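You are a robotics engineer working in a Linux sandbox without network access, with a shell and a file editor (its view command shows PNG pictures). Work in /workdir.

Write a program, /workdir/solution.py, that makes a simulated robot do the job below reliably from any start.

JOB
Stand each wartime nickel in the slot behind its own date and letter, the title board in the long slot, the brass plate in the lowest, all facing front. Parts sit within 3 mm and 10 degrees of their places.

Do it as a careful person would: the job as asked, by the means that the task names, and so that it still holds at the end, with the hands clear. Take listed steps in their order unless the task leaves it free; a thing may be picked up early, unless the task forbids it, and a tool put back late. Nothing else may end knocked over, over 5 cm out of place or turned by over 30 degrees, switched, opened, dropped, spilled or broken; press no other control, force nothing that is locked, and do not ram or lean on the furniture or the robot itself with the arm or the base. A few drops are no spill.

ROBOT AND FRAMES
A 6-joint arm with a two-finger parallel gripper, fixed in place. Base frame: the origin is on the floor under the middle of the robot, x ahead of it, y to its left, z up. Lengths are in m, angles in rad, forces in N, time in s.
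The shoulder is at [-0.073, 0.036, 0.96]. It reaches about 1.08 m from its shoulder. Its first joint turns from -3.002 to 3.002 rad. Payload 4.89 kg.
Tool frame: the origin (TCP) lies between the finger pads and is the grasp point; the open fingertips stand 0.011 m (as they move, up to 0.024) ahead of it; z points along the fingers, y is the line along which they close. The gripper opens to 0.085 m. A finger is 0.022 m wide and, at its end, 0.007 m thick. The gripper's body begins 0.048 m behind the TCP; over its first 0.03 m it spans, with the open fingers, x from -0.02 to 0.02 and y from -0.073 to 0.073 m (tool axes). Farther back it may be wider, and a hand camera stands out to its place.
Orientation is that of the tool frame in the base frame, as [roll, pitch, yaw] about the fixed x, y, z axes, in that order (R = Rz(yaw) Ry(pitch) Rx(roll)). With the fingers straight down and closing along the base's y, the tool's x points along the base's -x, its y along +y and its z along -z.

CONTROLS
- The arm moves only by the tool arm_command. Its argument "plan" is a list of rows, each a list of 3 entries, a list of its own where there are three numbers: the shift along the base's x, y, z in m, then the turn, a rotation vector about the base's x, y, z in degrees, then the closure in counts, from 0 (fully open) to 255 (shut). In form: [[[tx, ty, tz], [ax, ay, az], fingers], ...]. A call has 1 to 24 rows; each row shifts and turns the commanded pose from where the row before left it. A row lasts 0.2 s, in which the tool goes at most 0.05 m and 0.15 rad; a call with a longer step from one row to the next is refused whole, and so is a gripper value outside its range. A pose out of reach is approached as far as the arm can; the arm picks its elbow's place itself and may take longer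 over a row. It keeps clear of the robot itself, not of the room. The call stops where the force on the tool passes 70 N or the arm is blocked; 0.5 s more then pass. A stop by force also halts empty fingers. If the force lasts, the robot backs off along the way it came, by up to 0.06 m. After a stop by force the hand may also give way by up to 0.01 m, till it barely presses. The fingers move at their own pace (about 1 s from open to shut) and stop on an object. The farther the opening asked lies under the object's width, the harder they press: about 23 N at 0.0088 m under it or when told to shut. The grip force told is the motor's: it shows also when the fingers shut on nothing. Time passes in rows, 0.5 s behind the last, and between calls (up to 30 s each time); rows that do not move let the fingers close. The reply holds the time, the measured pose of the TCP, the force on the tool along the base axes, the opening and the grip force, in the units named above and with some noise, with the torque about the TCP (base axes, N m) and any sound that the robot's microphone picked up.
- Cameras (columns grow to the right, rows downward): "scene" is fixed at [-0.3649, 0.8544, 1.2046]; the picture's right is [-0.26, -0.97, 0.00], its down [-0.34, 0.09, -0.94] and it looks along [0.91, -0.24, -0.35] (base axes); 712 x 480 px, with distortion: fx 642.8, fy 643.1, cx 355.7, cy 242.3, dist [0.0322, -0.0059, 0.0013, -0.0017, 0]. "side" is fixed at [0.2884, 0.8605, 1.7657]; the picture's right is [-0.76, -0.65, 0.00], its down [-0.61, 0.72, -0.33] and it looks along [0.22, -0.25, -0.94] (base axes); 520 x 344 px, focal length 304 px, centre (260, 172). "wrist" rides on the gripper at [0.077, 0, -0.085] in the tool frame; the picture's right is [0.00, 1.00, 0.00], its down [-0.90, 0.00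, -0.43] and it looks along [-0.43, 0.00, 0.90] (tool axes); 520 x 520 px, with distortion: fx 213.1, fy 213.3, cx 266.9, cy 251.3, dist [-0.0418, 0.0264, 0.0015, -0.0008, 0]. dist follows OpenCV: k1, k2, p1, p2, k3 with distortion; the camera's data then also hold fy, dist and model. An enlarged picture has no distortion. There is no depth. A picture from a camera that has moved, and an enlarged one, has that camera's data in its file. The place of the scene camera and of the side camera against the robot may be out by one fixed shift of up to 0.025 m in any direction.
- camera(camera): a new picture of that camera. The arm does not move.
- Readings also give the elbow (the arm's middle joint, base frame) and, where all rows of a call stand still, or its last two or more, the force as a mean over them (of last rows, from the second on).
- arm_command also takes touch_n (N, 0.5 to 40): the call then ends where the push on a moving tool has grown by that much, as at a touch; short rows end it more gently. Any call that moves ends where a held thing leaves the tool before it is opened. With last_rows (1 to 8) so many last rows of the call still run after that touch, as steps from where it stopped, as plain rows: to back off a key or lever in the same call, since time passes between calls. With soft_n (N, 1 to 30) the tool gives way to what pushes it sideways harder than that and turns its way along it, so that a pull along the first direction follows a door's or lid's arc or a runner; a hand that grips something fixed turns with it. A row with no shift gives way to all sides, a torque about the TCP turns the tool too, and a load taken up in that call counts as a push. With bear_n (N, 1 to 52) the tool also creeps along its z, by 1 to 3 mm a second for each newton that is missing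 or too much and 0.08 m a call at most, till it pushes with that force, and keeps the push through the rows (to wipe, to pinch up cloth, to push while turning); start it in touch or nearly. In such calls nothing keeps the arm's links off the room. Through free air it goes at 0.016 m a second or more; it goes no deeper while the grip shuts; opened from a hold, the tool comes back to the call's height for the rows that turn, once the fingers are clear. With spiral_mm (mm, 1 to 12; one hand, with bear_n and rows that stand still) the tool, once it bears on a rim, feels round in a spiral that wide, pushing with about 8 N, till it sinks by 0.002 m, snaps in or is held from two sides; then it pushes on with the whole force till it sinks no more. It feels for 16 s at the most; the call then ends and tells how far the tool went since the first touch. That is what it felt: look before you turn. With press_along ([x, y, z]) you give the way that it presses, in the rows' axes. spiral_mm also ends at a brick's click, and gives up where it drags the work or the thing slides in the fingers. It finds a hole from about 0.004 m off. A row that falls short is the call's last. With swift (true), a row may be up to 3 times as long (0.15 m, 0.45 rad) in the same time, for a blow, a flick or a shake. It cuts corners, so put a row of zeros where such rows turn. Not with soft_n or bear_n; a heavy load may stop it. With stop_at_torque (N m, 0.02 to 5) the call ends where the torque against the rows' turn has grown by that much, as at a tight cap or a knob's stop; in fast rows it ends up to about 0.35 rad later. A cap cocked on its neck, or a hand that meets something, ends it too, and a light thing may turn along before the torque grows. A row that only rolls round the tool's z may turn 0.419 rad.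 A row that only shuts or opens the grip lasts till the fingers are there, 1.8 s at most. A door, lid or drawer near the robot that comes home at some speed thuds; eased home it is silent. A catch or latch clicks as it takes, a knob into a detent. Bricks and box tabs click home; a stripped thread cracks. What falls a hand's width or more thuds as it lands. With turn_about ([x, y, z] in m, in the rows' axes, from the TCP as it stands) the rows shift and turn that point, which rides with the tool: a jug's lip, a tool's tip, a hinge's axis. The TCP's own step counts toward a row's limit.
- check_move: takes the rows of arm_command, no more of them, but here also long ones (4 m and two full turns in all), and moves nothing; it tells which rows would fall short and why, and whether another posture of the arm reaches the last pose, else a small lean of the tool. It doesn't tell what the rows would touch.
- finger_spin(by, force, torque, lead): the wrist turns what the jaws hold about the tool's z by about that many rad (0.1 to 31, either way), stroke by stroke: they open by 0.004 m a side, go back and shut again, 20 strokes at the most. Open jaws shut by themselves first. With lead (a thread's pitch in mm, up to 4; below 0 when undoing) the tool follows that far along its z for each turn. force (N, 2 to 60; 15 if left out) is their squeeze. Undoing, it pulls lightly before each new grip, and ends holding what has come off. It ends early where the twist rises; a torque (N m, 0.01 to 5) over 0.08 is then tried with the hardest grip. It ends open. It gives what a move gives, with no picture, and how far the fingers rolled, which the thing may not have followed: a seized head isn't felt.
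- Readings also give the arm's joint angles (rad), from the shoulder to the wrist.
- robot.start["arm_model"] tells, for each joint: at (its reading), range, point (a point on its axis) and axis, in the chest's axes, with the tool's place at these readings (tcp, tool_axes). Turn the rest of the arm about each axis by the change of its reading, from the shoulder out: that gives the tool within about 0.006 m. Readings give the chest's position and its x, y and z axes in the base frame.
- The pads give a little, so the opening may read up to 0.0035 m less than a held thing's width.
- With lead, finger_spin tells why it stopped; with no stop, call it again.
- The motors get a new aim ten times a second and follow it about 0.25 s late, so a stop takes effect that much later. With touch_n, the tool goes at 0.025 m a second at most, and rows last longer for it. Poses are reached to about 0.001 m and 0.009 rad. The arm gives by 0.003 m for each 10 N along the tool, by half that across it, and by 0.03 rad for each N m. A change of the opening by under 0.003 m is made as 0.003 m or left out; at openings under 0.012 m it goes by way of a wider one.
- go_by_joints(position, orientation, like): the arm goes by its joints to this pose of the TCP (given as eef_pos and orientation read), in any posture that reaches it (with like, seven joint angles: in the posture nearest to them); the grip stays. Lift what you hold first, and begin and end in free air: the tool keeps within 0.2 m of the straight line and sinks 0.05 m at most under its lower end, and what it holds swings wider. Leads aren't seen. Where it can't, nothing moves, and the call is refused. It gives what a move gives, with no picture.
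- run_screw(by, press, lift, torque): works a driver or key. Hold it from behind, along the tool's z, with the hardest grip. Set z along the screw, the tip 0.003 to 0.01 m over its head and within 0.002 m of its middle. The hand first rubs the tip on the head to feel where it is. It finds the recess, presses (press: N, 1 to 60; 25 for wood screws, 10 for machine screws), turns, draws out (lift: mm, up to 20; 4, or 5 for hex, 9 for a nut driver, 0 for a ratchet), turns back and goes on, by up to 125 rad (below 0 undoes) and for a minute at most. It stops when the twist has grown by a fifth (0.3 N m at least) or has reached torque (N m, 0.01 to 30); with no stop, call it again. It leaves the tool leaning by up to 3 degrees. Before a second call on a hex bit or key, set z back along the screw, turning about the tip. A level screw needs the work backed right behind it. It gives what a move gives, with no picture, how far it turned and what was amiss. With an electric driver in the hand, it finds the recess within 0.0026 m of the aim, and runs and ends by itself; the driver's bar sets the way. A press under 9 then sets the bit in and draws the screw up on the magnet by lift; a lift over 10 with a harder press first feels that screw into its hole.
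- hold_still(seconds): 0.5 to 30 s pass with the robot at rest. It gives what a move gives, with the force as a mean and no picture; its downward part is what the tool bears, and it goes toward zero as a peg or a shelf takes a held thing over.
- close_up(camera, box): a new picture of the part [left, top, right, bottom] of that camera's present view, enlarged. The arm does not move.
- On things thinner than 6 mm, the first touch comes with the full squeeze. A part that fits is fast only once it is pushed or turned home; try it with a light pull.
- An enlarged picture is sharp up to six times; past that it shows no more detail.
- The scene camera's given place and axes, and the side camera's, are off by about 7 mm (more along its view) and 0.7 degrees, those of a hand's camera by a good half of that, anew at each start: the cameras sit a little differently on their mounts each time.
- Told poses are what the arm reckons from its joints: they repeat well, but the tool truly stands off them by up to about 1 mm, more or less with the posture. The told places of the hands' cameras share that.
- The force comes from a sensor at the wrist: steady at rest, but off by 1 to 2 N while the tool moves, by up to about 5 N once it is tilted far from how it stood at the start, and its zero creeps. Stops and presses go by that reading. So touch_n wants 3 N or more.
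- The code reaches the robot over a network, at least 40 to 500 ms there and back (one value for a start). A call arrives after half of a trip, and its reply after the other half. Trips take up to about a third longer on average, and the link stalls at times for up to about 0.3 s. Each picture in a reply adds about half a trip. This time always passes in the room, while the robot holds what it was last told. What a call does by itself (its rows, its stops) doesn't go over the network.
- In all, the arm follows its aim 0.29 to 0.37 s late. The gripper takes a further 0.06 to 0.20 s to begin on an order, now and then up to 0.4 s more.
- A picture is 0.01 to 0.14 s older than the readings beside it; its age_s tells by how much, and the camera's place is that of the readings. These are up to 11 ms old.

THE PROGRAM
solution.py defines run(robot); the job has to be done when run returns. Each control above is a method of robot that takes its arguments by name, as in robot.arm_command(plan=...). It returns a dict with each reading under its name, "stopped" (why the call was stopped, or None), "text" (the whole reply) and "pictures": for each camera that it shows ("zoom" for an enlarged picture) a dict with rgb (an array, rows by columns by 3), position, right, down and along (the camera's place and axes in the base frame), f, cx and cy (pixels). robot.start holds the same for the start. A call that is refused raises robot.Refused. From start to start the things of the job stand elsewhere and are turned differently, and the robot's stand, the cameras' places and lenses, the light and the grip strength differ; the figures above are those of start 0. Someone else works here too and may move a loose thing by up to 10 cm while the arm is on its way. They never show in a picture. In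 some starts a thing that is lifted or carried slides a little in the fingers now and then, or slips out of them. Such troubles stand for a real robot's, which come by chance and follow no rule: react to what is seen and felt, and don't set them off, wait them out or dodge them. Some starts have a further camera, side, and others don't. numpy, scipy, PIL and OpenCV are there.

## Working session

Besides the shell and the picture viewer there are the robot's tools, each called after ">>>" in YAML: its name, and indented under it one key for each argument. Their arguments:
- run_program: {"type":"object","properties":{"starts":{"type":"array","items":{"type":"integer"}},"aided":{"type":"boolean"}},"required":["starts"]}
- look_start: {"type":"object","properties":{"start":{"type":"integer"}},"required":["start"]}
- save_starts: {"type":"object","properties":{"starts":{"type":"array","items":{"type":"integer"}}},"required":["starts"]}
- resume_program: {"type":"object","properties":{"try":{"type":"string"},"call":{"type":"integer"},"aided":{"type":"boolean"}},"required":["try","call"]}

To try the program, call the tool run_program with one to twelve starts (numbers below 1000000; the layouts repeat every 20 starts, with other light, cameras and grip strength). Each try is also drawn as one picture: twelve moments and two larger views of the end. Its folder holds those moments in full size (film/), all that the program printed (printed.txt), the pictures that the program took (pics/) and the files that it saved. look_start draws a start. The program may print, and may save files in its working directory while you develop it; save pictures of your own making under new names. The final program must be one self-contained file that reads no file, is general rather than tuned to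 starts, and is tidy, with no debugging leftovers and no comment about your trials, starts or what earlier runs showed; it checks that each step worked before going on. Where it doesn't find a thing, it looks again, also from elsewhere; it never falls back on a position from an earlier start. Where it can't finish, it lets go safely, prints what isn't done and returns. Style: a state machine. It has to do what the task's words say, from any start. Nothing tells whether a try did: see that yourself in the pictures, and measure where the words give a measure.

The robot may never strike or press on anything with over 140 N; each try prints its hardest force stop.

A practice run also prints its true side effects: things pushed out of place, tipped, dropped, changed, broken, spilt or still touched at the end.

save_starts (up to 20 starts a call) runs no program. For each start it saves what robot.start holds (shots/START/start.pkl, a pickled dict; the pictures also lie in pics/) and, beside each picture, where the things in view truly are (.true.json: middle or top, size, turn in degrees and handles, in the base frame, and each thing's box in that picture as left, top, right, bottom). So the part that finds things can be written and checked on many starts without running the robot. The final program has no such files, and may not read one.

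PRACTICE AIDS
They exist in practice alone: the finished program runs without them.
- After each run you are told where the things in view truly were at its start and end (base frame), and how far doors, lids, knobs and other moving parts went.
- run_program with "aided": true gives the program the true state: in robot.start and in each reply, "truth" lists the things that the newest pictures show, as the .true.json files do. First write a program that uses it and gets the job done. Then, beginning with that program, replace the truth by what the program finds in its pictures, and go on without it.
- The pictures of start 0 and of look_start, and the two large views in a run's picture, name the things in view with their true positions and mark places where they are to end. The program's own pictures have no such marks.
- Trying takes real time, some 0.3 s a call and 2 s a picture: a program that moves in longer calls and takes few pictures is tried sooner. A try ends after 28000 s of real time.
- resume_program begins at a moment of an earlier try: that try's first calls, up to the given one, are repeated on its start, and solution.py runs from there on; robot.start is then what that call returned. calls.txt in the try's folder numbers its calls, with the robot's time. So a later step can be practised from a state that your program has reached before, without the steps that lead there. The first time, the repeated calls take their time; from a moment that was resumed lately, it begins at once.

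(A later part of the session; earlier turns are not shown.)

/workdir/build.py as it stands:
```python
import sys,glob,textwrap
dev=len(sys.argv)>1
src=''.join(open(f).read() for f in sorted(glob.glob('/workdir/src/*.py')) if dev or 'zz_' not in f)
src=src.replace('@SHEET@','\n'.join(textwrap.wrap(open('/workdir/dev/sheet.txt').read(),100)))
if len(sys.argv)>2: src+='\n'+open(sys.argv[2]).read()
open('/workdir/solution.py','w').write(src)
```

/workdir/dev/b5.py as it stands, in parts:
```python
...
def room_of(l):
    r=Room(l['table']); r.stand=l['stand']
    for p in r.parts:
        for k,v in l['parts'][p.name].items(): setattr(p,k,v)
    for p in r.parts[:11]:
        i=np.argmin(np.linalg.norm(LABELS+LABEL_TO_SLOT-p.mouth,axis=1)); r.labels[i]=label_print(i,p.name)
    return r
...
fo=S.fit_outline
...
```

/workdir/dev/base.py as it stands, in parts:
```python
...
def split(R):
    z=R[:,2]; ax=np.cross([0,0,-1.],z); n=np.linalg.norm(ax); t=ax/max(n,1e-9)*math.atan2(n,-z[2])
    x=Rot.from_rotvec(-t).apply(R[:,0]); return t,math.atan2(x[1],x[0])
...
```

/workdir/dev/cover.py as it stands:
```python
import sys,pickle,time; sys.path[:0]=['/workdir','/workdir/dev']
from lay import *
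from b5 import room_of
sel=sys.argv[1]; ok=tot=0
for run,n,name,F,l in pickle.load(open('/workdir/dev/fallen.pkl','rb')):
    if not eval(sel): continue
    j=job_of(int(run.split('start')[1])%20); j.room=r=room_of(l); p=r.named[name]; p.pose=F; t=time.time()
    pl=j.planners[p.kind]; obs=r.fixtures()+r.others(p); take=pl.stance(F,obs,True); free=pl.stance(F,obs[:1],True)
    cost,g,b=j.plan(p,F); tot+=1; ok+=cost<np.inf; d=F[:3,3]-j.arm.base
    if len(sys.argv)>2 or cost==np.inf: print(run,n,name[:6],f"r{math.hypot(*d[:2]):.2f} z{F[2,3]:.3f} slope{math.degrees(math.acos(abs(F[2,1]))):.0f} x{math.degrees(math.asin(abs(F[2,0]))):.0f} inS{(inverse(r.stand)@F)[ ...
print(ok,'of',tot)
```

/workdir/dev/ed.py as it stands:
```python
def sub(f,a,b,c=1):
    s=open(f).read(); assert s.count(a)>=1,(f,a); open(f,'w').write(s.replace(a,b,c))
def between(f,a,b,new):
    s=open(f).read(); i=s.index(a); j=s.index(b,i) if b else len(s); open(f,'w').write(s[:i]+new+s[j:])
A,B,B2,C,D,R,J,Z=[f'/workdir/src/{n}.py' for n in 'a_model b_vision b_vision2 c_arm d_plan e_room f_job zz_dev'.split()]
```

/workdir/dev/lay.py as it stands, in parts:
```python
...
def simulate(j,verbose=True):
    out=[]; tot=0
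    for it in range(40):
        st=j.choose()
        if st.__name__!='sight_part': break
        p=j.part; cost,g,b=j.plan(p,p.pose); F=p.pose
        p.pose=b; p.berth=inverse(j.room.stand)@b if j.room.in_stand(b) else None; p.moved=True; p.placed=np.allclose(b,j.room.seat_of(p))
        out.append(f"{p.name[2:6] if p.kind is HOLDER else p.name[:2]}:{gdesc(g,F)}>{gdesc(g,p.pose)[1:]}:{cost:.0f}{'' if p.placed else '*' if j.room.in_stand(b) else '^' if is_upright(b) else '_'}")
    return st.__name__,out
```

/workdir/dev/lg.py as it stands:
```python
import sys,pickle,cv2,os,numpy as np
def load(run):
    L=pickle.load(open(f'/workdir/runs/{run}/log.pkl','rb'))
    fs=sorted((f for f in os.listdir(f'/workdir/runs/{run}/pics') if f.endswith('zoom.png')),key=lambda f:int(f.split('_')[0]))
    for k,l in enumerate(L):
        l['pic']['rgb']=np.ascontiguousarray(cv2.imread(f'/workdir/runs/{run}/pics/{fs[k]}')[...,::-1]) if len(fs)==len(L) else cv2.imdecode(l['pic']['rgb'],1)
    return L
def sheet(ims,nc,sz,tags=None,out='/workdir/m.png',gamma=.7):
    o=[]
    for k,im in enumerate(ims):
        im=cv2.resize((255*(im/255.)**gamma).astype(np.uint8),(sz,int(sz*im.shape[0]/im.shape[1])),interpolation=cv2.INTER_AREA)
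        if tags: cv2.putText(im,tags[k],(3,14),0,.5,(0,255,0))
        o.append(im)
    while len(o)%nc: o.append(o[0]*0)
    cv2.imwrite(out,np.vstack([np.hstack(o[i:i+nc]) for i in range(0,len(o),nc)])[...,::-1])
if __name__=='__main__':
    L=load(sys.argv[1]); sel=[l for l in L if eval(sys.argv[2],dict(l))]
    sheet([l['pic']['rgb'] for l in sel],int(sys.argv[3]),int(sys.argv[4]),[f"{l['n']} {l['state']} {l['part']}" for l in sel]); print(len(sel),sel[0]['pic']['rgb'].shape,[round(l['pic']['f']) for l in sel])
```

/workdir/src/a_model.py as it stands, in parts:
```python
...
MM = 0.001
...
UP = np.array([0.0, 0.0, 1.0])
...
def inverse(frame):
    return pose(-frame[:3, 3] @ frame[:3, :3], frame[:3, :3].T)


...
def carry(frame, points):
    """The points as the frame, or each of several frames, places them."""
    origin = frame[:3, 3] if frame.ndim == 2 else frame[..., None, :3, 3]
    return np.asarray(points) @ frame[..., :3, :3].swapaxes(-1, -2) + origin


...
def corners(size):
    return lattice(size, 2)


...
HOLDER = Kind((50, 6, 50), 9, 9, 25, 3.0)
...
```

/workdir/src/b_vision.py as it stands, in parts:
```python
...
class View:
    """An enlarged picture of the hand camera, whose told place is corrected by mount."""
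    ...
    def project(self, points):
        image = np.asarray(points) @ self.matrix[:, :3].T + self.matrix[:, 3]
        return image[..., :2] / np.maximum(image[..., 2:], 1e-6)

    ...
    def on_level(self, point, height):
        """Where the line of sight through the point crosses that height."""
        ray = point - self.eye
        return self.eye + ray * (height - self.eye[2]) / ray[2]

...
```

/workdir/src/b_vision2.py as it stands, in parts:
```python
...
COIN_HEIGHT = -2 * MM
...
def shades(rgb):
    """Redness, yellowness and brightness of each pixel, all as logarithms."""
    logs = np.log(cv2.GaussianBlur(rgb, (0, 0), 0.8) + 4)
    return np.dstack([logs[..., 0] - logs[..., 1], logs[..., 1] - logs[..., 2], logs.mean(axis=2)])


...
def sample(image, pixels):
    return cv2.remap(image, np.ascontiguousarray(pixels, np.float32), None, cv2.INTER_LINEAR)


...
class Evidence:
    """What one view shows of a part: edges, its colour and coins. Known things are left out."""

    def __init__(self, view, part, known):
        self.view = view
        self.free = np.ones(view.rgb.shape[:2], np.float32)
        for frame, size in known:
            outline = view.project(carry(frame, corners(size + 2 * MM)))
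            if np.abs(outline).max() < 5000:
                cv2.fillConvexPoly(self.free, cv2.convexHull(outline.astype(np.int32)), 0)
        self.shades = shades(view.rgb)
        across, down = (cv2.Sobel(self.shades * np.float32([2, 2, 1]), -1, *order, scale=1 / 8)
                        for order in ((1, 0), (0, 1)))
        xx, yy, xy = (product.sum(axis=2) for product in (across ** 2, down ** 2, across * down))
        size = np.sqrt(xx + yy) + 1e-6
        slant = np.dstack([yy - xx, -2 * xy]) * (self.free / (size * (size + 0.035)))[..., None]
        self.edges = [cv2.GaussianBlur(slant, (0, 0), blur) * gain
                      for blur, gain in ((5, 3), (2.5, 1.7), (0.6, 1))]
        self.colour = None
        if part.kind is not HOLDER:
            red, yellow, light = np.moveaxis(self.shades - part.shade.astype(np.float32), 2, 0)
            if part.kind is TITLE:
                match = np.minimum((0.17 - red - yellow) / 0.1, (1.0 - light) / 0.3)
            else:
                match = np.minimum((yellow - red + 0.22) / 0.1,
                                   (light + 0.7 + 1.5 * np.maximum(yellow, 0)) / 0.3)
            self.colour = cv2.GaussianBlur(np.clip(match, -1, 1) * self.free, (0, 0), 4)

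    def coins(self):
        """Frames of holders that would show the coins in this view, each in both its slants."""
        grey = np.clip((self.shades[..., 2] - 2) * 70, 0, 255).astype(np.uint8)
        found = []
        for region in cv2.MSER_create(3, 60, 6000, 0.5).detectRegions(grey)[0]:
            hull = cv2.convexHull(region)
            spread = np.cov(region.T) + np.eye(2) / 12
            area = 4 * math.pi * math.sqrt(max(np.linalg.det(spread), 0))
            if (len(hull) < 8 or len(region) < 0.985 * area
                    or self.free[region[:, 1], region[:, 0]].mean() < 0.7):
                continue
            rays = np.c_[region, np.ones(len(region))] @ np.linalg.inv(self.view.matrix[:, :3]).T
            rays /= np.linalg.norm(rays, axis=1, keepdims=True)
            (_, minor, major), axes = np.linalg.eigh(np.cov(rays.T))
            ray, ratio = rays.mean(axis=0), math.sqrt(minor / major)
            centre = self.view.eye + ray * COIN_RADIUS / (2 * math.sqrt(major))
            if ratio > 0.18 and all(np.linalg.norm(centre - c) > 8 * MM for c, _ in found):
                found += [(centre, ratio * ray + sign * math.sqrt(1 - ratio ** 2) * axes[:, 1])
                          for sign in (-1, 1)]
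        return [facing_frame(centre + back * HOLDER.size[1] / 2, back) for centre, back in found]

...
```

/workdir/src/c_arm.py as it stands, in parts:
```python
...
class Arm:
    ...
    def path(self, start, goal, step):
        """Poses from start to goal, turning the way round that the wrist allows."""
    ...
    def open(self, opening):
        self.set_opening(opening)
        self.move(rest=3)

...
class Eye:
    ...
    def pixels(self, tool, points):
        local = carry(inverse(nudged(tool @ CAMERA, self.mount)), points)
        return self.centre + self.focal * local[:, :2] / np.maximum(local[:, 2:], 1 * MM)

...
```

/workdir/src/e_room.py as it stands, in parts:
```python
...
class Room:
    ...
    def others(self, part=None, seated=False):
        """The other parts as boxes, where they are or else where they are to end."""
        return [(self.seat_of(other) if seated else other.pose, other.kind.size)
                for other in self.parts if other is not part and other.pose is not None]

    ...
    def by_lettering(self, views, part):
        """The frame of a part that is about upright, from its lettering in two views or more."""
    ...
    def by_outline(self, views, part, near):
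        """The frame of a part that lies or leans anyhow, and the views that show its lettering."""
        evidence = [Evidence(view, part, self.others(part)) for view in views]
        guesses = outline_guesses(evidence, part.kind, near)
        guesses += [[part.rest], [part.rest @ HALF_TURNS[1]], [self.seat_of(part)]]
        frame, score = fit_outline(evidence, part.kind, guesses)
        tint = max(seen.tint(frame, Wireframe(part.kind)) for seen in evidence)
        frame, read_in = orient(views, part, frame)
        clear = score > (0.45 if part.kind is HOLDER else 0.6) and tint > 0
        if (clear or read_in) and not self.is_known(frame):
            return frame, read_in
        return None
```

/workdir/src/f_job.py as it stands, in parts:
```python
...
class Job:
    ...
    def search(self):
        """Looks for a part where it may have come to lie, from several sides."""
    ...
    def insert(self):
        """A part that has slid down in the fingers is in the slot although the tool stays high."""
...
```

```bash
cd /workdir && cp old/src_v5/*.py src/ && python3 build.py dev && sed -i 's/j.plan(p,F)/j.plan(p)/' dev/cover.py && sed -i 's/j.plan(p,p.pose)/j.plan(p)/' dev/lay.py && python3 - <<'E'
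import pickle
D=pickle.load(open('/workdir/dev/searches.pkl','rb'))
pickle.dump([d for d in D if d[1][0]['part'][0]=='1'],open('/workdir/dev/search_h.pkl','wb'))
pickle.dump([d for d in D if d[1][0]['part'][0]=='t'],open('/workdir/dev/search_t.pkl','wb'))
pickle.dump([d for d in D if d[1][0]['part'][0]=='b'],open('/workdir/dev/search_b.pkl','wb'))
E
rm dev/searches.pkl
cat > dev/b7.py <<'E'
# replay logged searches: python3 dev/b7.py h|t|b part nparts [expr]
import sys,time,glob; sys.path[:0]=['/workdir','/workdir/dev']
from b5 import *
last={}
def fo3(ev,kind,g):
    F,sc=fo(ev,kind,g); last.update(F=F,sc=sc,ev=ev); return F,sc
S.fit_outline=fo3
def dark(ev,F):
    pts=np.array([[x,0,z] for x in(-18,18) for z in(-18,-8,2)]+[[0,0,-19]])*MM; out=[]
    for e in ev:
        eye=carry(inverse(F),e.view.eye); P=pts+[0,np.sign(eye[1])*3*MM,0]
        if abs(eye[1])/np.linalg.norm(eye)<.3: continue
        s=sample(e.shades,e.pixels(F[None],P.astype(np.float32)))[0]; out.append(np.r_[np.median(s,axis=0),np.median(e.shades[...,2])])
    return np.median(out,axis=0) if out else np.zeros(4)
D=pickle.load(open(f'/workdir/dev/search_{sys.argv[1]}.pkl','rb'))
for run,ls in D[int(sys.argv[2])::int(sys.argv[3])]:
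    l=ls[0]; n=l['n']
    if len(sys.argv)>4 and not eval(sys.argv[4]): continue
    for m in ls: m['pic']['rgb']=cv2.imdecode(m['pic']['rgb'],1)
    r=room_of(l); p=r.named[l['part']]; V=[View(m['pic'],m['mount']) for m in ls]; p.pose=None
    spot=np.mean([v.on_level(v.eye+np.linalg.inv(v.matrix[:,:3])@[260,260,1],.785) for v in V],0)
    key='holder' if p.kind is HOLDER else p.name
    T=[np.array(t['centre']) for m in ls for t in m['truth'] or [] if key in t['name'] and all(np.linalg.norm(t['centre']-o[:3,3])>.007 for o,_ in r.others(p))]
    off=min([np.linalg.norm((t-spot)[:2]) for t in T],default=9)
    last.clear(); f=r.by_lettering(V,p) or r.by_outline(V,p,spot)
    F=f[0] if f else last['F']; err=min([np.linalg.norm(t-F[:3,3]) for t in T],default=9)
    kind=('TP' if err<.005 else 'FP') if f else ('FN' if off<.09 else 'tn')
    np.set_printoptions(precision=2)
    print(kind,run[1:3]+'_'+run[9:],n,f"off{off*1000:.0f} err{err*1000:.0f} seen{len(f[1]) if f else 0}",f"sc{last['sc']:.2f} {dark(last['ev'],F) if p.kind is HOLDER else ''} {p.shade[2]:.1f}" if last else 'lettering',flush=True)
E
(OMP_NUM_THREADS=1 timeout 560 python3 dev/b7.py h 0 2 > /tmp/h0.txt 2>&1 &); OMP_NUM_THREADS=1 timeout 560 python3 dev/b7.py h 1 2 > /tmp/h1.txt 2>&1; sleep 10; cat /tmp/h0.txt /tmp/h1.txt | sort > /tmp/h_base.txt; cut -c1-2 /tmp/h_base.txt | uniq -c; grep -v "^tn\|lettering" /tmp/h_base.txt; grep "^tn" /tmp/h_base.txt | grep -o "sc0[.0-9]*" | sort | tail -8 | xargs
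```

```text
      4 FN
     28 FP
     70 TP
     50 tn
FN 18_66 338 off59 err11 seen0 sc0.40 [0.34 0.34 3.35 4.58] 4.3
FN 18_66 407 off19 err60 seen0 sc0.32 [0.4  0.34 3.79 4.23] 4.3
FN 18_66 445 off16 err67 seen0 sc0.29 [0.29 0.26 4.63 4.37] 4.3
FN 18_66 666 off18 err57 seen0 sc0.32 [0.37 0.3  4.34 4.37] 4.3
FP 18_66 1004 off489 err513 seen0 sc0.52 [-0.41  0.42  4.44  4.29] 4.3
FP 18_66 1013 off503 err516 seen0 sc0.52 [-0.39  0.4   4.37  4.26] 4.3
FP 18_66 463 off325 err253 seen0 sc0.45 [0.23 0.34 5.2  4.52] 4.3
FP 18_66 472 off230 err251 seen0 sc0.47 [0.29 0.46 4.35 4.66] 4.3
FP 18_66 492 off241 err250 seen0 sc0.48 [0.22 0.31 4.89 4.45] 4.3
FP 18_66 522 off268 err250 seen0 sc0.46 [0.3  0.37 4.42 4.52] 4.3
FP 18_66 551 off238 err251 seen0 sc0.46 [0.26 0.39 4.73 4.47] 4.3
FP 18_66 577 off245 err251 seen0 sc0.47 [0.27 0.42 4.56 4.47] 4.3
FP 18_66 640 off268 err250 seen0 sc0.48 [0. 0. 0. 0.] 4.3
FP 18_66 693 off415 err502 seen0 sc0.48 [-0.21  0.38  4.21  4.41] 4.3
FP 18_66 702 off488 err503 seen0 sc0.54 [-0.39  0.4   4.52  4.32] 4.3
FP 18_66 720 off499 err506 seen0 sc0.50 [-0.37  0.4   4.36  4.23] 4.3
FP 18_66 740 off483 err514 seen0 sc0.52 [-0.42  0.42  4.47  4.3 ] 4.3
FP 18_66 985 off502 err515 seen0 sc0.53 [-0.39  0.4   4.35  4.22] 4.3
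FP 18_66 994 off495 err513 seen0 sc0.52 [-0.41  0.41  4.5   4.32] 4.3
FP 18_79 183 off399 err927 seen0 sc0.47 [0.58 0.61 3.69 4.4 ] 4.2
FP 18_79 282 off796 err1095 seen0 sc0.50 [-0.39  0.32  4.49  4.27] 4.2
FP 18_79 307 off794 err1100 seen0 sc0.52 [-0.41  0.33  4.61  4.31] 4.2
FP 18_79 326 off803 err1105 seen0 sc0.49 [-0.41  0.32  4.45  4.34] 4.2
FP 18_79 346 off826 err1128 seen0 sc0.50 [-0.42  0.34  4.54  4.34] 4.2
FP 18_79 363 off855 err1137 seen0 sc0.50 [-0.44  0.34  4.5   4.36] 4.2
FP 18_79 382 off845 err1155 seen0 sc0.51 [-0.42  0.34  4.49  4.39] 4.2
FP 18_79 632 off881 err1154 seen0 sc0.53 [-0.46  0.35  4.46  4.4 ] 4.2
FP 18_79 642 off874 err1152 seen0 sc0.52 [-0.45  0.36  4.54  4.32] 4.2
FP 18_79 650 off872 err1152 seen0 sc0.53 [-0.46  0.35  4.63  4.41] 4.2
FP 18_79 672 off877 err1172 seen0 sc0.53 [-0.49  0.36  4.38  4.29] 4.2
FP 18_79 682 off908 err1172 seen0 sc0.53 [-0.44  0.33  4.5   4.43] 4.2
FP 18_79 690 off905 err1172 seen0 sc0.52 [-0.45  0.34  4.42  4.35] 4.2
TP 12_5 185 off109 err3 seen0 sc0.57 [0.15 0.12 4.02 4.51] 3.7
TP 12_5 193 off14 err2 seen0 sc0.57 [0.14 0.12 4.34 4.36] 3.7
TP 12_5 273 off13 err2 seen0 sc0.62 [0.14 0.11 4.37 4.4 ] 3.7
TP 12_5 466 off15 err1 seen1 sc0.57 [0.25 0.32 3.53 4.28] 3.5
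TP 12_5 527 off12 err2 seen0 sc0.65 [0.14 0.12 4.33 4.39] 3.7
TP 14_10 36 off13 err1 seen1 sc0.69 [0.36 0.36 3.31 4.51] 3.8
TP 14_11 426 off12 err1 seen1 sc0.50 [0.17 0.15 3.96 4.22] 4.1
TP 14_11 442 off19 err3 seen1 sc0.43 [0.29 0.26 3.37 4.44] 4.1
TP 14_14 291 off152 err2 seen0 sc0.54 [0.16 0.14 4.17 4.66] 4.3
TP 14_14 300 off14 err2 seen0 sc0.71 [0.13 0.09 4.45 4.54] 4.3
TP 14_14 321 off8 err1 seen0 sc0.69 [0.15 0.1  4.36 4.61] 4.3
TP 14_14 346 off5 err2 seen0 sc0.66 [0.24 0.28 3.61 4.67] 4.3
TP 15_12 1006 off31 err2 seen0 sc0.72 [0.12 0.08 4.4  4.45] 4.4
TP 15_12 219 off190 err2 seen0 sc0.58 [0.15 0.11 4.06 4.74] 4.4
TP 15_12 229 off12 err3 seen0 sc0.72 [0.12 0.08 4.33 4.46] 4.4
TP 15_2 135 off58 err1 seen4 sc0.70 [0.14 0.12 4.19 4.51] 3.7
TP 15_2 214 off12 err1 seen4 sc0.70 [0.14 0.12 4.32 4.67] 3.7
TP 15_2 238 off10 err0 seen4 sc0.74 [0.14 0.12 4.24 4.29] 3.7
TP 15_2 265 off3 err1 seen1 sc0.54 [0.4  0.59 2.86 4.16] 3.7
TP 18_62 37 off16 err1 seen4 sc0.70 [0.19 0.2  3.87 4.46] 4.2
TP 18_63 108 off10 err0 seen0 sc0.70 [0.09 0.08 4.56 4.64] 4.0
TP 18_63 32 off95 err1 seen0 sc0.73 [0.08 0.09 4.39 4.49] 4.0
TP 18_63 41 off17 err1 seen0 sc0.74 [0.08 0.07 4.49 4.59] 4.0
TP 18_63 79 off19 err1 seen0 sc0.74 [0.08 0.08 4.43 4.63] 4.0
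TP 18_64 1011 off11 err1 seen1 sc0.74 [0.26 0.3  3.53 4.61] 4.1
TP 18_64 1050 off16 err2 seen4 sc0.69 [0.23 0.21 3.86 4.26] 4.0
TP 18_64 1191 off23 err2 seen4 sc0.72 [0.15 0.1  4.34 4.25] 3.7
TP 18_64 1217 off15 err2 seen4 sc0.74 [0.15 0.1  4.43 4.5 ] 3.7
TP 18_64 787 off57 err2 seen0 sc0.73 [0.19 0.13 4.19 4.39] 3.9
TP 18_64 813 off67 err2 seen0 sc0.72 [0.17 0.12 4.25 4.35] 4.1
TP 18_64 822 off11 err2 seen0 sc0.76 [0.15 0.1  4.4  4.38] 4.1
TP 18_64 845 off7 err2 seen4 sc0.70 [0.23 0.22 3.84 4.28] 4.0
TP 18_64 918 off22 err3 seen0 sc0.73 [0.18 0.13 4.35 4.44] 3.9
TP 18_64 946 off14 err2 seen1 sc0.73 [0.29 0.33 3.43 4.48] 3.9
TP 18_64 981 off18 err2 seen0 sc0.76 [0.15 0.1  4.41 4.36] 4.1
TP 18_66 1238 off22 err2 seen1 sc0.43 [0.44 0.43 3.27 4.3 ] 4.3
TP 18_66 1278 off16 err2 seen4 sc0.46 [0.17 0.17 3.91 4.32] 4.3
TP 18_66 1286 off14 err2 seen1 sc0.63 [0.54 0.49 3.02 4.37] 4.3
TP 18_66 436 off121 err1 seen1 sc0.22 [0.12 0.11 1.63 4.48] 4.3
TP 18_70 329 off37 err0 seen3 sc0.38 [0.2  0.15 3.77 4.31] 3.9
TP 18_71 45 off125 err1 seen3 sc0.62 [0.63 0.38 2.78 4.63] 4.3
TP 18_71 53 off6 err0 seen1 sc0.62 [0.83 0.32 3.1  4.52] 4.3
TP 18_74 142 off87 err2 seen3 sc0.61 [0.14 0.1  4.06 4.47] 4.1
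TP 18_74 150 off9 err2 seen4 sc0.69 [0.1  0.07 4.28 4.43] 4.1
TP 18_74 200 off20 err1 seen4 sc0.56 [0.13 0.09 4.41 4.4 ] 4.3
TP 18_74 303 off9 err1 seen4 sc0.56 [0.12 0.09 4.35 4.44] 4.3
TP 18_74 417 off13 err1 seen4 sc0.74 [0.09 0.06 4.23 4.45] 4.1
TP 18_74 554 off14 err2 seen4 sc0.74 [0.11 0.07 4.28 4.46] 4.2
TP 18_74 86 off167 err1 seen1 sc0.40 [0.15 0.1  3.99 4.41] 4.2
TP 18_74 96 off16 err1 seen4 sc0.73 [0.12 0.07 4.3  4.46] 4.2
TP 18_76 65 off10 err2 seen1 sc0.61 [0.39 0.48 3.3  4.48] 4.0
TP 18_78 302 off40 err1 seen3 sc0.66 [0.2  0.15 4.32 4.48] 4.1
TP 18_78 406 off14 err1 seen3 sc0.69 [0.19 0.13 4.46 4.64] 4.1
TP 18_78 431 off26 err1 seen4 sc0.71 [0.21 0.16 4.61 4.52] 4.1
sc0.42 sc0.43 sc0.43 sc0.43 sc0.44 sc0.44 sc0.45 sc0.45
```

```bash
cd /workdir && cat > /tmp/e2.py <<'E'
import sys; sys.path.insert(0,'/workdir/dev')
from ed import *
between(B2,'''    """What one view shows of a part: edges''',"        self.shades = shades(view.rgb)",'''    """What one view shows of a part: edges, its colour and coins. Known things are left out."""

    def __init__(self, view, part, known):
        self.view = view
        self.known = np.array([frame[:3, 3] for frame, _ in known]).reshape(-1, 3)
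        self.free = np.ones(view.rgb.shape[:2], np.float32)
        for frame, size in known:
            outline = view.project(carry(frame, corners(size + 2 * MM)))
            if np.abs(outline).max() < 5000:
                cv2.fillConvexPoly(self.free, cv2.convexHull(outline.astype(np.int32)), 0)
        weight = np.maximum(self.free, OVER_KNOWN * (part.kind is HOLDER))
''')
sub(B2,"(self.free / (size * (size + 0.035)))","(weight / (size * (size + 0.035)))")
sub(B2,'''            if (len(hull) < 8 or len(region) < 0.985 * area
                    or self.free[region[:, 1], region[:, 0]].mean() < 0.7):
''','''            if len(hull) < 8 or len(region) < 0.985 * area:
''')
sub(B2,'''            if ratio > 0.18 and all(np.linalg.norm(centre - c) > 8 * MM for c, _ in found):
''','''            taken = np.vstack([self.known + UP * COIN_HEIGHT, *(other for other, _ in found)])
            aside = np.linalg.norm(np.cross(taken - self.view.eye, ray), axis=1)
            if ratio > 0.18 and aside.min(initial=1) > 7 * MM:
''')
sub(B2,"ROUGH =","OVER_KNOWN = 0.5\nROUGH =")
E
python3 /tmp/e2.py; python3 build.py dev; cat > dev/r7.sh <<'E'
# usage: dev/r7.sh kind out [expr]
cd /workdir; export OMP_NUM_THREADS=1
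timeout 560 python3 dev/b7.py $1 0 2 "${3:-True}" > /tmp/h0.txt 2>&1 &
timeout 560 python3 dev/b7.py $1 1 2 "${3:-True}" > /tmp/h1.txt 2>&1; wait
cat /tmp/h0.txt /tmp/h1.txt | sort > $2; cut -c1-2 $2 | uniq -c | xargs
E
cat > dev/cmp7.py <<'E'
import sys,re
def rd(f): return {tuple(l.split()[1:3]):l.strip() for l in open(f)}
a,b=rd(sys.argv[1]),rd(sys.argv[2])
for k in b:
    if k in a and (a[k][:2]!=b[k][:2] or b[k][:2]=='FN'): print(re.sub(r'\[.*','',a[k]),'->',re.sub(r'\[.*','',b[k]))
sc=lambda l:float(re.search(r'sc(-?[.0-9]+)',l)[1]) if 'sc' in l else None
print('TP unread',sorted(sc(l) for l in b.values() if l[:2]=='TP' and 'seen0' in l))
print('wrong',sorted(sc(l) for l in b.values() if l[:2] in('FP','tn','FN') and sc(l))[-30:])
E
bash dev/r7.sh h /tmp/h_1.txt; python3 dev/cmp7.py /tmp/h_base.txt /tmp/h_1.txt
```

```text
1 FN 29 FP 71 TP 51 tn
FN 18_66 338 off59 err11 seen0 sc0.40  -> FN 18_66 338 off59 err11 seen0 sc0.40 
TP 18_71 53 off6 err0 seen1 sc0.62  -> FP 18_71 53 off6 err10 seen0 sc0.51 
FN 18_66 407 off19 err60 seen0 sc0.32  -> TP 18_66 407 off19 err1 seen1 sc0.44 
FN 18_66 445 off16 err67 seen0 sc0.29  -> TP 18_66 445 off16 err1 seen1 sc0.36 
FN 18_66 666 off18 err57 seen0 sc0.32  -> TP 18_66 666 off18 err1 seen1 sc0.39 
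TP 18_66 436 off121 err1 seen1 sc0.22  -> tn 18_66 436 off121 err67 seen0 sc0.24 
TP unread [0.54, 0.59, 0.59, 0.6, 0.63, 0.65, 0.66, 0.69, 0.7, 0.71, 0.72, 0.72, 0.72, 0.73, 0.73, 0.73, 0.74, 0.74, 0.76, 0.76]
wrong [0.45, 0.45, 0.46, 0.46, 0.47, 0.47, 0.47, 0.48, 0.48, 0.48, 0.49, 0.5, 0.5, 0.5, 0.5, 0.51, 0.51, 0.52, 0.52, 0.52, 0.52, 0.52, 0.52, 0.52, 0.53, 0.53, 0.53, 0.53, 0.53, 0.54]
```

```bash
cd /workdir && cat > /tmp/e3.py <<'E'
import sys; sys.path.insert(0,'/workdir/dev')
from ed import *
between(B2,"            taken = np.vstack(","                found += [(centre","""            aside = np.linalg.norm(np.cross(self.known - self.view.eye, ray), axis=1)
            if (ratio > 0.18 and aside.min(initial=1) > 8 * MM
                    and all(np.linalg.norm(centre - other) > 8 * MM for other, _ in found)):
""")
sub(R,"(0.45 if part.kind is HOLDER else 0.6)","(0.55 if part.kind is HOLDER else 0.6)")
E
python3 /tmp/e3.py; python3 build.py dev; bash dev/r7.sh h /tmp/h_2.txt; python3 dev/cmp7.py /tmp/h_base.txt /tmp/h_2.txt | grep -v "^FP.*-> tn"
```

```text
1 FN 71 TP 80 tn
FN 18_66 338 off59 err11 seen0 sc0.40  -> FN 18_66 338 off59 err11 seen0 sc0.40 
FN 18_66 407 off19 err60 seen0 sc0.32  -> TP 18_66 407 off19 err1 seen1 sc0.44 
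FN 18_66 445 off16 err67 seen0 sc0.29  -> TP 18_66 445 off16 err1 seen1 sc0.36 
FN 18_66 666 off18 err57 seen0 sc0.32  -> TP 18_66 666 off18 err1 seen1 sc0.39 
TP 14_14 291 off152 err2 seen0 sc0.54  -> tn 14_14 291 off152 err2 seen0 sc0.54 
TP 18_66 436 off121 err1 seen1 sc0.22  -> tn 18_66 436 off121 err67 seen0 sc0.24 
TP unread [0.59, 0.59, 0.6, 0.63, 0.65, 0.66, 0.69, 0.7, 0.71, 0.72, 0.72, 0.72, 0.73, 0.73, 0.73, 0.74, 0.74, 0.76, 0.76]
wrong [0.45, 0.45, 0.45, 0.46, 0.46, 0.47, 0.47, 0.47, 0.48, 0.48, 0.49, 0.5, 0.5, 0.5, 0.5, 0.51, 0.52, 0.52, 0.52, 0.52, 0.52, 0.52, 0.52, 0.53, 0.53, 0.53, 0.53, 0.53, 0.54, 0.54]
```

```bash
cd /workdir && bash dev/r7.sh t /tmp/t_0.txt "n%2==0 or run[:3]!='018'"; python3 dev/cmp7.py /tmp/t_0.txt /tmp/t_0.txt; grep "^FP" /tmp/t_0.txt | cut -c1-60 | head -30
```

```text
6 FN 5 FP 61 TP 40 tn
FN 18_60 418 off9 err8 seen0 sc0.34  3.9 -> FN 18_60 418 off9 err8 seen0 sc0.34  3.9
FN 18_64 492 off8 err122 seen0 sc0.39  3.8 -> FN 18_64 492 off8 err122 seen0 sc0.39  3.8
FN 18_64 546 off85 err120 seen0 sc0.41  3.8 -> FN 18_64 546 off85 err120 seen0 sc0.41  3.8
FN 18_70 546 off47 err131 seen0 sc0.30  3.8 -> FN 18_70 546 off47 err131 seen0 sc0.30  3.8
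FN 18_70 554 off89 err138 seen0 sc0.36  3.8 -> FN 18_70 554 off89 err138 seen0 sc0.36  3.8
FN 18_71 368 off29 err14 seen0 sc0.57  4.2 -> FN 18_71 368 off29 err14 seen0 sc0.57  4.2
TP unread [0.77, 0.87, 0.89, 0.92, 0.93, 0.94, 0.94, 0.94, 0.94, 0.95, 0.96, 0.96, 0.96, 0.97, 0.97, 0.98, 0.98, 0.98, 0.98, 0.99, 0.99, 0.99, 0.99, 0.99, 1.0, 1.0, 1.0, 1.0, 1.0, 1.0, 1.0, 1.01, 1.01, 1.01, 1.02, 1.04]
wrong [0.36, 0.36, 0.36, 0.36, 0.37, 0.38, 0.38, 0.39, 0.39, 0.39, 0.4, 0.4, 0.41, 0.42, 0.42, 0.43, 0.44, 0.45, 0.46, 0.5, 0.51, 0.51, 0.52, 0.56, 0.57, 0.6, 0.61, 0.62, 0.66, 0.68]
FP 18_64 564 off460 err500 seen0 sc0.61  3.8
FP 18_64 580 off571 err556 seen0 sc0.60  3.8
FP 18_64 608 off513 err557 seen0 sc0.68  3.8
FP 18_64 624 off580 err568 seen0 sc0.66  3.8
FP 18_70 758 off687 err1045 seen0 sc0.62  3.8
```

```bash
cd /workdir && cat > /tmp/t1.py <<'E'
import sys; sys.path[:0]=['/workdir','/workdir/dev']
from lg import *
ims=[];tags=[]
for run,n in (('018_start60',404),('018_start64',409),('018_start70',545),('018_start70',457)):
    L=[l for l in load(run) if l['n']>=n][:2]
    ims+=[l['pic']['rgb'] for l in L]; tags+=[f"{run} {l['n']}" for l in L]
sheet(ims,4,420,tags)
E
python3 /tmp/t1.py; bash dev/r7.sh b /tmp/b_0.txt "n%2==0 or run!='018_start60'"; python3 dev/cmp7.py /tmp/b_0.txt /tmp/b_0.txt; grep "^FP" /tmp/b_0.txt | cut -c1-60 | head -30
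```

```text
11 FN 8 FP 54 TP 137 tn
FN 18_60 1008 off66 err15 seen0 sc0.39  4.4 -> FN 18_60 1008 off66 err15 seen0 sc0.39  4.4
FN 18_60 1080 off17 err9 seen0 sc0.51  4.4 -> FN 18_60 1080 off17 err9 seen0 sc0.51  4.4
FN 18_60 514 off87 err96 seen0 sc0.41  4.4 -> FN 18_60 514 off87 err96 seen0 sc0.41  4.4
FN 18_60 550 off18 err8 seen0 sc0.49  4.4 -> FN 18_60 550 off18 err8 seen0 sc0.49  4.4
FN 18_60 576 off75 err17 seen0 sc0.40  4.4 -> FN 18_60 576 off75 err17 seen0 sc0.40  4.4
FN 18_60 778 off77 err104 seen0 sc0.43  4.4 -> FN 18_60 778 off77 err104 seen0 sc0.43  4.4
FN 18_60 848 off9 err7 seen0 sc0.51  4.4 -> FN 18_60 848 off9 err7 seen0 sc0.51  4.4
FN 18_60 984 off62 err108 seen0 sc0.40  4.4 -> FN 18_60 984 off62 err108 seen0 sc0.40  4.4
FN 18_61 374 off8 err75 seen0 sc0.59  4.5 -> FN 18_61 374 off8 err75 seen0 sc0.59  4.5
FN 18_70 1034 off34 err21 seen0 sc0.33  4.3 -> FN 18_70 1034 off34 err21 seen0 sc0.33  4.3
FN 18_70 1060 off59 err1 seen0 sc0.46  4.3 -> FN 18_70 1060 off59 err1 seen0 sc0.46  4.3
TP unread [0.64, 0.75, 0.81, 0.83, 0.84, 0.84, 0.86, 0.87, 0.92]
wrong [0.53, 0.53, 0.53, 0.53, 0.54, 0.54, 0.54, 0.54, 0.54, 0.54, 0.55, 0.55, 0.55, 0.55, 0.56, 0.56, 0.56, 0.57, 0.57, 0.57, 0.57, 0.59, 0.59, 0.61, 0.63, 0.64, 0.66, 0.67, 0.67, 0.7]
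FP 16_36 512 off602 err651 seen0 sc0.61  4.4
FP 16_36 678 off687 err661 seen0 sc0.67  4.4
FP 16_36 688 off571 err644 seen0 sc0.63  4.4
FP 16_36 741 off657 err642 seen0 sc0.66  4.4
FP 16_36 858 off528 err603 seen0 sc0.64  4.4
FP 16_38 559 off798 err669 seen0 sc0.70  4.6
FP 18_60 1104 off19 err8 seen2 sc0.50  4.4
FP 18_71 511 off5 err21 seen0 sc0.67  4.4
```

View /workdir/m.png

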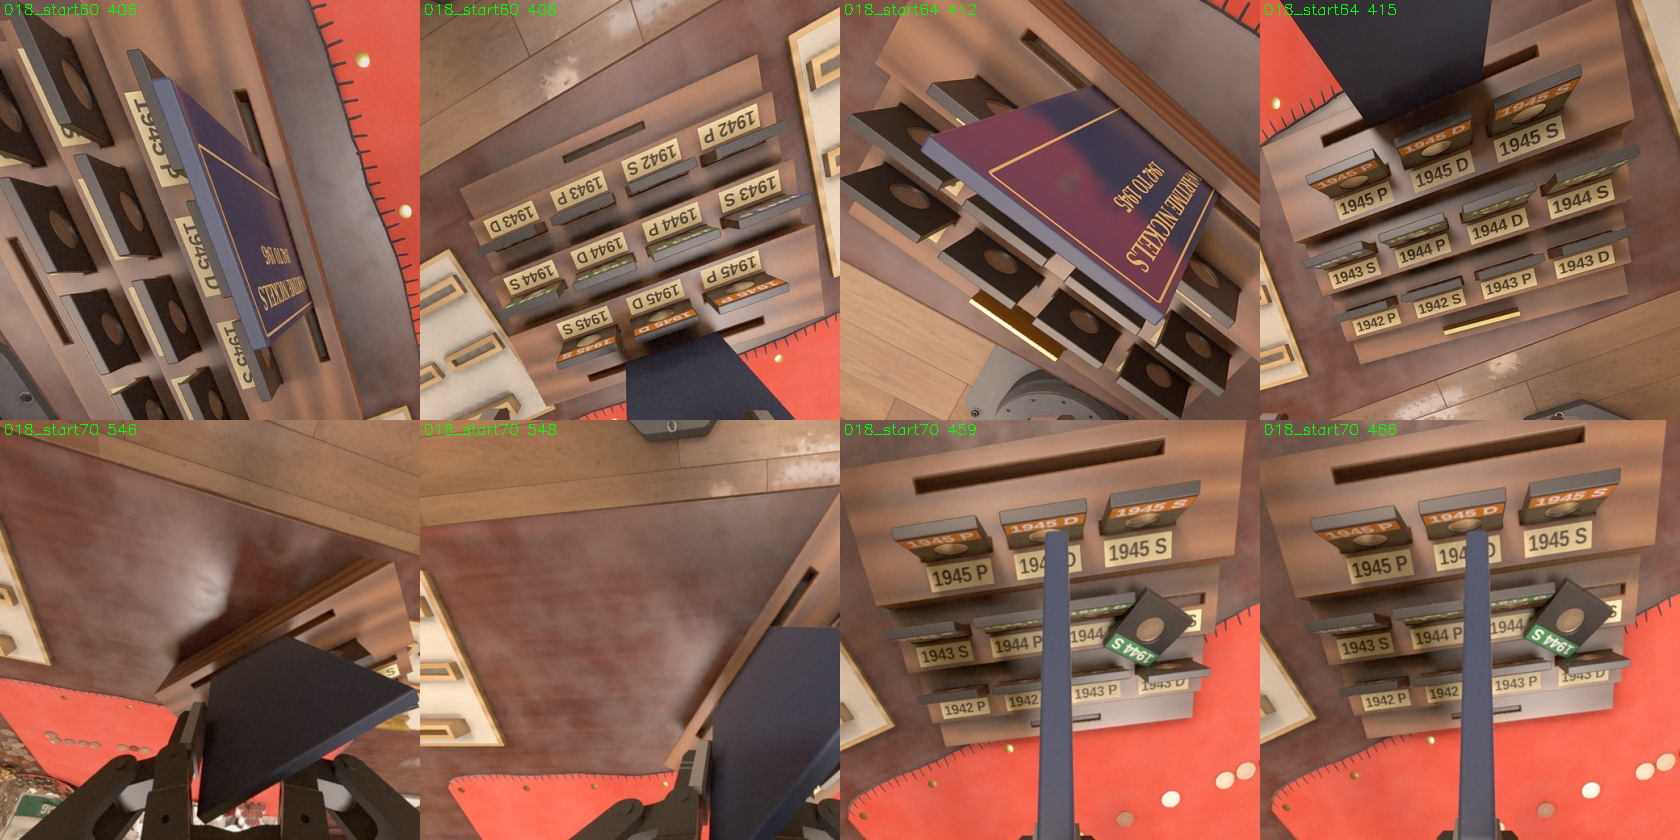

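```bash
cd /workdir && sed -n '/^class View/,$p' src/b_vision.py | grep -v '^$' | sed -n 1,150p; OMP_NUM_THREADS=1 python3 dev/lg.py 018_start60 "404<n<=415" 3 400; cp m.png m2.png;  python3 dev/lg.py 018_start64 "409<n<=423" 3 400; python3 -c "
import cv2,numpy as np; cv2.imwrite('/workdir/m.png',np.hstack([cv2.imread('/workdir/m2.png'),cv2.imread('/workdir/m.png')])[:, :2400])"
```

```text
class View:
    """An enlarged picture of the hand camera, whose told place is corrected by mount."""
    def __init__(self, picture, mount):
        self.rgb = picture["rgb"].astype(np.float32)
        axes = np.column_stack([picture["right"], picture["down"], picture["along"]])
        self.told = pose(picture["position"], Rotation.from_matrix(axes).as_matrix())
        self.lens = np.array([[picture["f"], 0, picture["cx"] - 0.5],
                              [0, picture["f"], picture["cy"] - 0.5], [0, 0, 1]])
        self.tones = {}
        self.set_mount(mount)
    def set_mount(self, mount):
        self.camera = nudged(self.told, mount)
        self.eye = self.camera[:3, 3]
        self.matrix = self.lens @ inverse(self.camera)[:3]
    def project(self, points):
        image = np.asarray(points) @ self.matrix[:, :3].T + self.matrix[:, 3]
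        return image[..., :2] / np.maximum(image[..., 2:], 1e-6)
    def shows(self, points):
        pixels = self.project(points)
        return ((pixels > 1) & (pixels < np.array(self.rgb.shape[1::-1]) - 2)).all(axis=-1)
    def on_level(self, point, height):
        """Where the line of sight through the point crosses that height."""
        ray = point - self.eye
        return self.eye + ray * (height - self.eye[2]) / ray[2]
    def ground(self, height):
        """The picture's corners on the level plane at that height."""
        rows, cols = self.rgb.shape[:2]
        pixels = np.array([[0, 0, 1], [cols, 0, 1], [cols, rows, 1], [0, rows, 1]])
        rays = pixels @ np.linalg.inv(self.matrix[:, :3]).T
        rays /= np.linalg.norm(rays, axis=1, keepdims=True)
        return self.eye + rays * (height - self.eye[2]) / np.minimum(rays[:, 2:], -0.45)
    def facing(self, plane):
        ray = self.eye - plane[:3, 3]
        return float(ray @ plane[:3, 2] / np.linalg.norm(ray))
    def pitch_at(self, point):
        return float((point - self.eye) @ self.camera[:3, 2] / self.lens[0, 0])
    def flatten(self, plane, shape, pitch, tone):
        """The plane as seen square on, and the map from those pixels to the plane's x, y, 1."""
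        if tone not in self.tones:
            self.tones[tone] = np.ascontiguousarray(TONES[tone](self.rgb))
        grid = np.array([[pitch, 0, -pitch * (shape[1] - 1) / 2],
                         [0, -pitch, pitch * (shape[0] - 1) / 2], [0, 0, 1]])
        flat = cv2.warpPerspective(self.tones[tone], self.matrix @ plane[:, [0, 1, 3]] @ grid,
                                   (int(shape[1]), int(shape[0])),
                                   flags=cv2.INTER_LINEAR | cv2.WARP_INVERSE_MAP,
                                   borderMode=cv2.BORDER_REPLICATE)
        return without_sheen(flat, pitch, tone), grid
def on_plane(plane, grid, pixels):
    pixels = np.asarray(pixels, float)
    return carry(plane, (pixels @ grid[:, :2].T + grid[:, 2]) * [1, 1, 0])
def likeness(flat, pattern):
    """Correlation with the pattern at each shift; patches without contrast score nothing."""
    shape = pattern.shape
    centred = pattern - pattern.mean()
    product = cv2.matchTemplate(flat, centred / np.linalg.norm(centred), cv2.TM_CCORR)
    inner = np.s_[:product.shape[0], :product.shape[1]]
    mean = cv2.boxFilter(flat, -1, shape[::-1], anchor=(0, 0))[inner]
    square = cv2.sqrBoxFilter(flat, -1, shape[::-1], anchor=(0, 0))[inner]
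    return product / np.sqrt((np.maximum(square - mean ** 2, 0) + 4) * pattern.size)
def peaks(scores, least, count):
    tops = (scores >= cv2.dilate(scores, np.ones((7, 15), np.uint8))) & (scores > least)
    rows, cols = np.nonzero(tops)
    best = np.argsort(-scores[rows, cols])[:count]
    return [(float(scores[rows[k], cols[k]]), np.array([cols[k], rows[k]])) for k in best]
class Sighting:
    """Points of a thing, in its own frame, and the pixels at which a view shows them."""
    def __init__(self, view, lettering, points, pixels, score):
        self.view, self.lettering = view, lettering
        self.points, self.pixels, self.score = points, pixels, score
    def misfit(self, frame):
        return (self.view.project(carry(frame, self.points)) - self.pixels).ravel()
def sight(view, frame, lettering, reach):
    """Finds the lettering within reach of where a thing at that frame would show it."""
    plane = frame @ lettering.place
    facing = view.facing(plane)
    if facing < 0.2 or not view.shows(plane[:3, 3]):
        return None
    native = view.pitch_at(plane[:3, 3])
    pitch = max(0.3 * MM, 0.8 * native)
    pattern = lettering.picture(pitch, max(0.7, 0.6 * native / math.sqrt(facing) / pitch))
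    margin = int(reach / pitch) + 3
    flat, grid = view.flatten(plane, np.array(pattern.shape) + 2 * margin, pitch, lettering.tone)
    _, score, _, shift = cv2.minMaxLoc(likeness(flat, pattern))
    if score < 0.4:
        return None
    warp = np.array([[1, 0, shift[0]], [0, 1, shift[1]]], np.float32)
    try:
        score, warp = cv2.findTransformECC(
            pattern, flat, warp, cv2.MOTION_AFFINE,
            (cv2.TERM_CRITERIA_COUNT | cv2.TERM_CRITERIA_EPS, 30, 1e-4), None, 3)
    except cv2.error:
        return None
    spots = corners([0.6, 0.6 * (lettering is not PLATE_EDGE), 0])[::2, :2] * pattern.shape[::-1]
    spots += (np.array(pattern.shape[::-1]) - 1) / 2
    found = on_plane(plane, grid, spots @ warp[:, :2].T + warp[:, 2])
    ends = np.array([[0, 0], [1, 0], [1, 1], [0, 1]]) * pattern.shape[::-1]
    whole = view.shows(on_plane(plane, grid, ends @ warp[:, :2].T + warp[:, 2])).all()
    if score < 0.7 or not whole or np.abs(warp[:, :2] - np.eye(2)).max() > 0.45:
        return None
    return Sighting(view, lettering, on_plane(lettering.place, grid, spots + margin),
                    view.project(found), score)
def sight_all(views, frame, prints, reach):
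    found = (sight(view, frame, lettering, reach) for view in views for lettering in prints)
    return [sighting for sighting in found if sighting]
def solve(sightings, prior, spread):
    """The frame that fits the sightings, within about spread (own axes) of the prior."""
    def misfit(change):
        frame = nudged(prior, change * spread)
        return np.concatenate([s.misfit(frame) / 0.3 for s in sightings] + [change])
    change = least_squares(misfit, np.zeros(6), loss="soft_l1", f_scale=2.0, max_nfev=40).x
    return nudged(prior, change * spread)
def track(views, frame, prints, spread, reach, least=1):
    """Refines a thing's frame on its prints. Gives the frame and the sightings, or None."""
    prior, sightings = frame, []
    for window in (reach, min(reach, 4 * MM), 1.5 * MM):
        sightings = sight_all(views, frame, prints, window)
        if len(sightings) < least:
            return None
        frame = solve(sightings, prior, spread)
    sightings = [s for s in sightings if np.abs(s.misfit(frame)).max() < 2.5]
    return (frame, sightings) if len(sightings) >= least else None
def reading(sightings):
    """The views in which the sightings are of lettering."""
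    return [s.view for s in sightings if s.lettering is not PLATE_EDGE]
def date_scores(view, frame, lettering):
    """How well the last digit and the letter printed there agree with each date."""
    plane, width, tone = frame @ lettering.place, lettering.size[0], lettering.tone
    pitch, scores = 0.4 * MM, []
    blur = max(0.7, 0.7 * view.pitch_at(plane[:3, 3]) / pitch)
    for date in DATES:
        pattern = Print(DATE_INK[date], width, plane, tone).picture(pitch, blur)
        flat, _ = view.flatten(plane, np.array(pattern.shape) + 4, pitch, tone)
        cuts = np.round(np.array([0.52, 0.74, 1.0]) * pattern.shape[1]).astype(int)
        scores.append(np.mean([likeness(flat[:, a:b + 4], pattern[:, a:b]).max()
                               for a, b in zip(cuts, cuts[1:])]))
    return np.array(scores)
def read_holder(view, frame):
    """The date on the holder at that frame, or None where it is in doubt."""
    scores = date_scores(view, frame, holder_prints(None)[0])
    second, best = np.sort(scores)[-2:]
    return DATES[scores.argmax()] if best > 0.8 and best - second > 0.025 else None
def stand_guesses(view, level):
    """Frames of a stand on a table at that level whose labels fall on bright oblongs."""
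    pitch = 2 * MM
    pattern = np.zeros((12, 27), np.float32)
    pattern[2:10, 2:25] = 1
    pattern[4:8, 4:23] = 0.6
    pattern = cv2.GaussianBlur(pattern, (0, 0), 0.7)
    middle = (np.array(pattern.shape[::-1]) - 1) / 2
    height = level + LABELS[:, 2].mean()
5 (520, 520, 3) [536, 414, 572, 538, 441]
6 (520, 520, 3) [690, 424, 439, 424, 564, 426]
```

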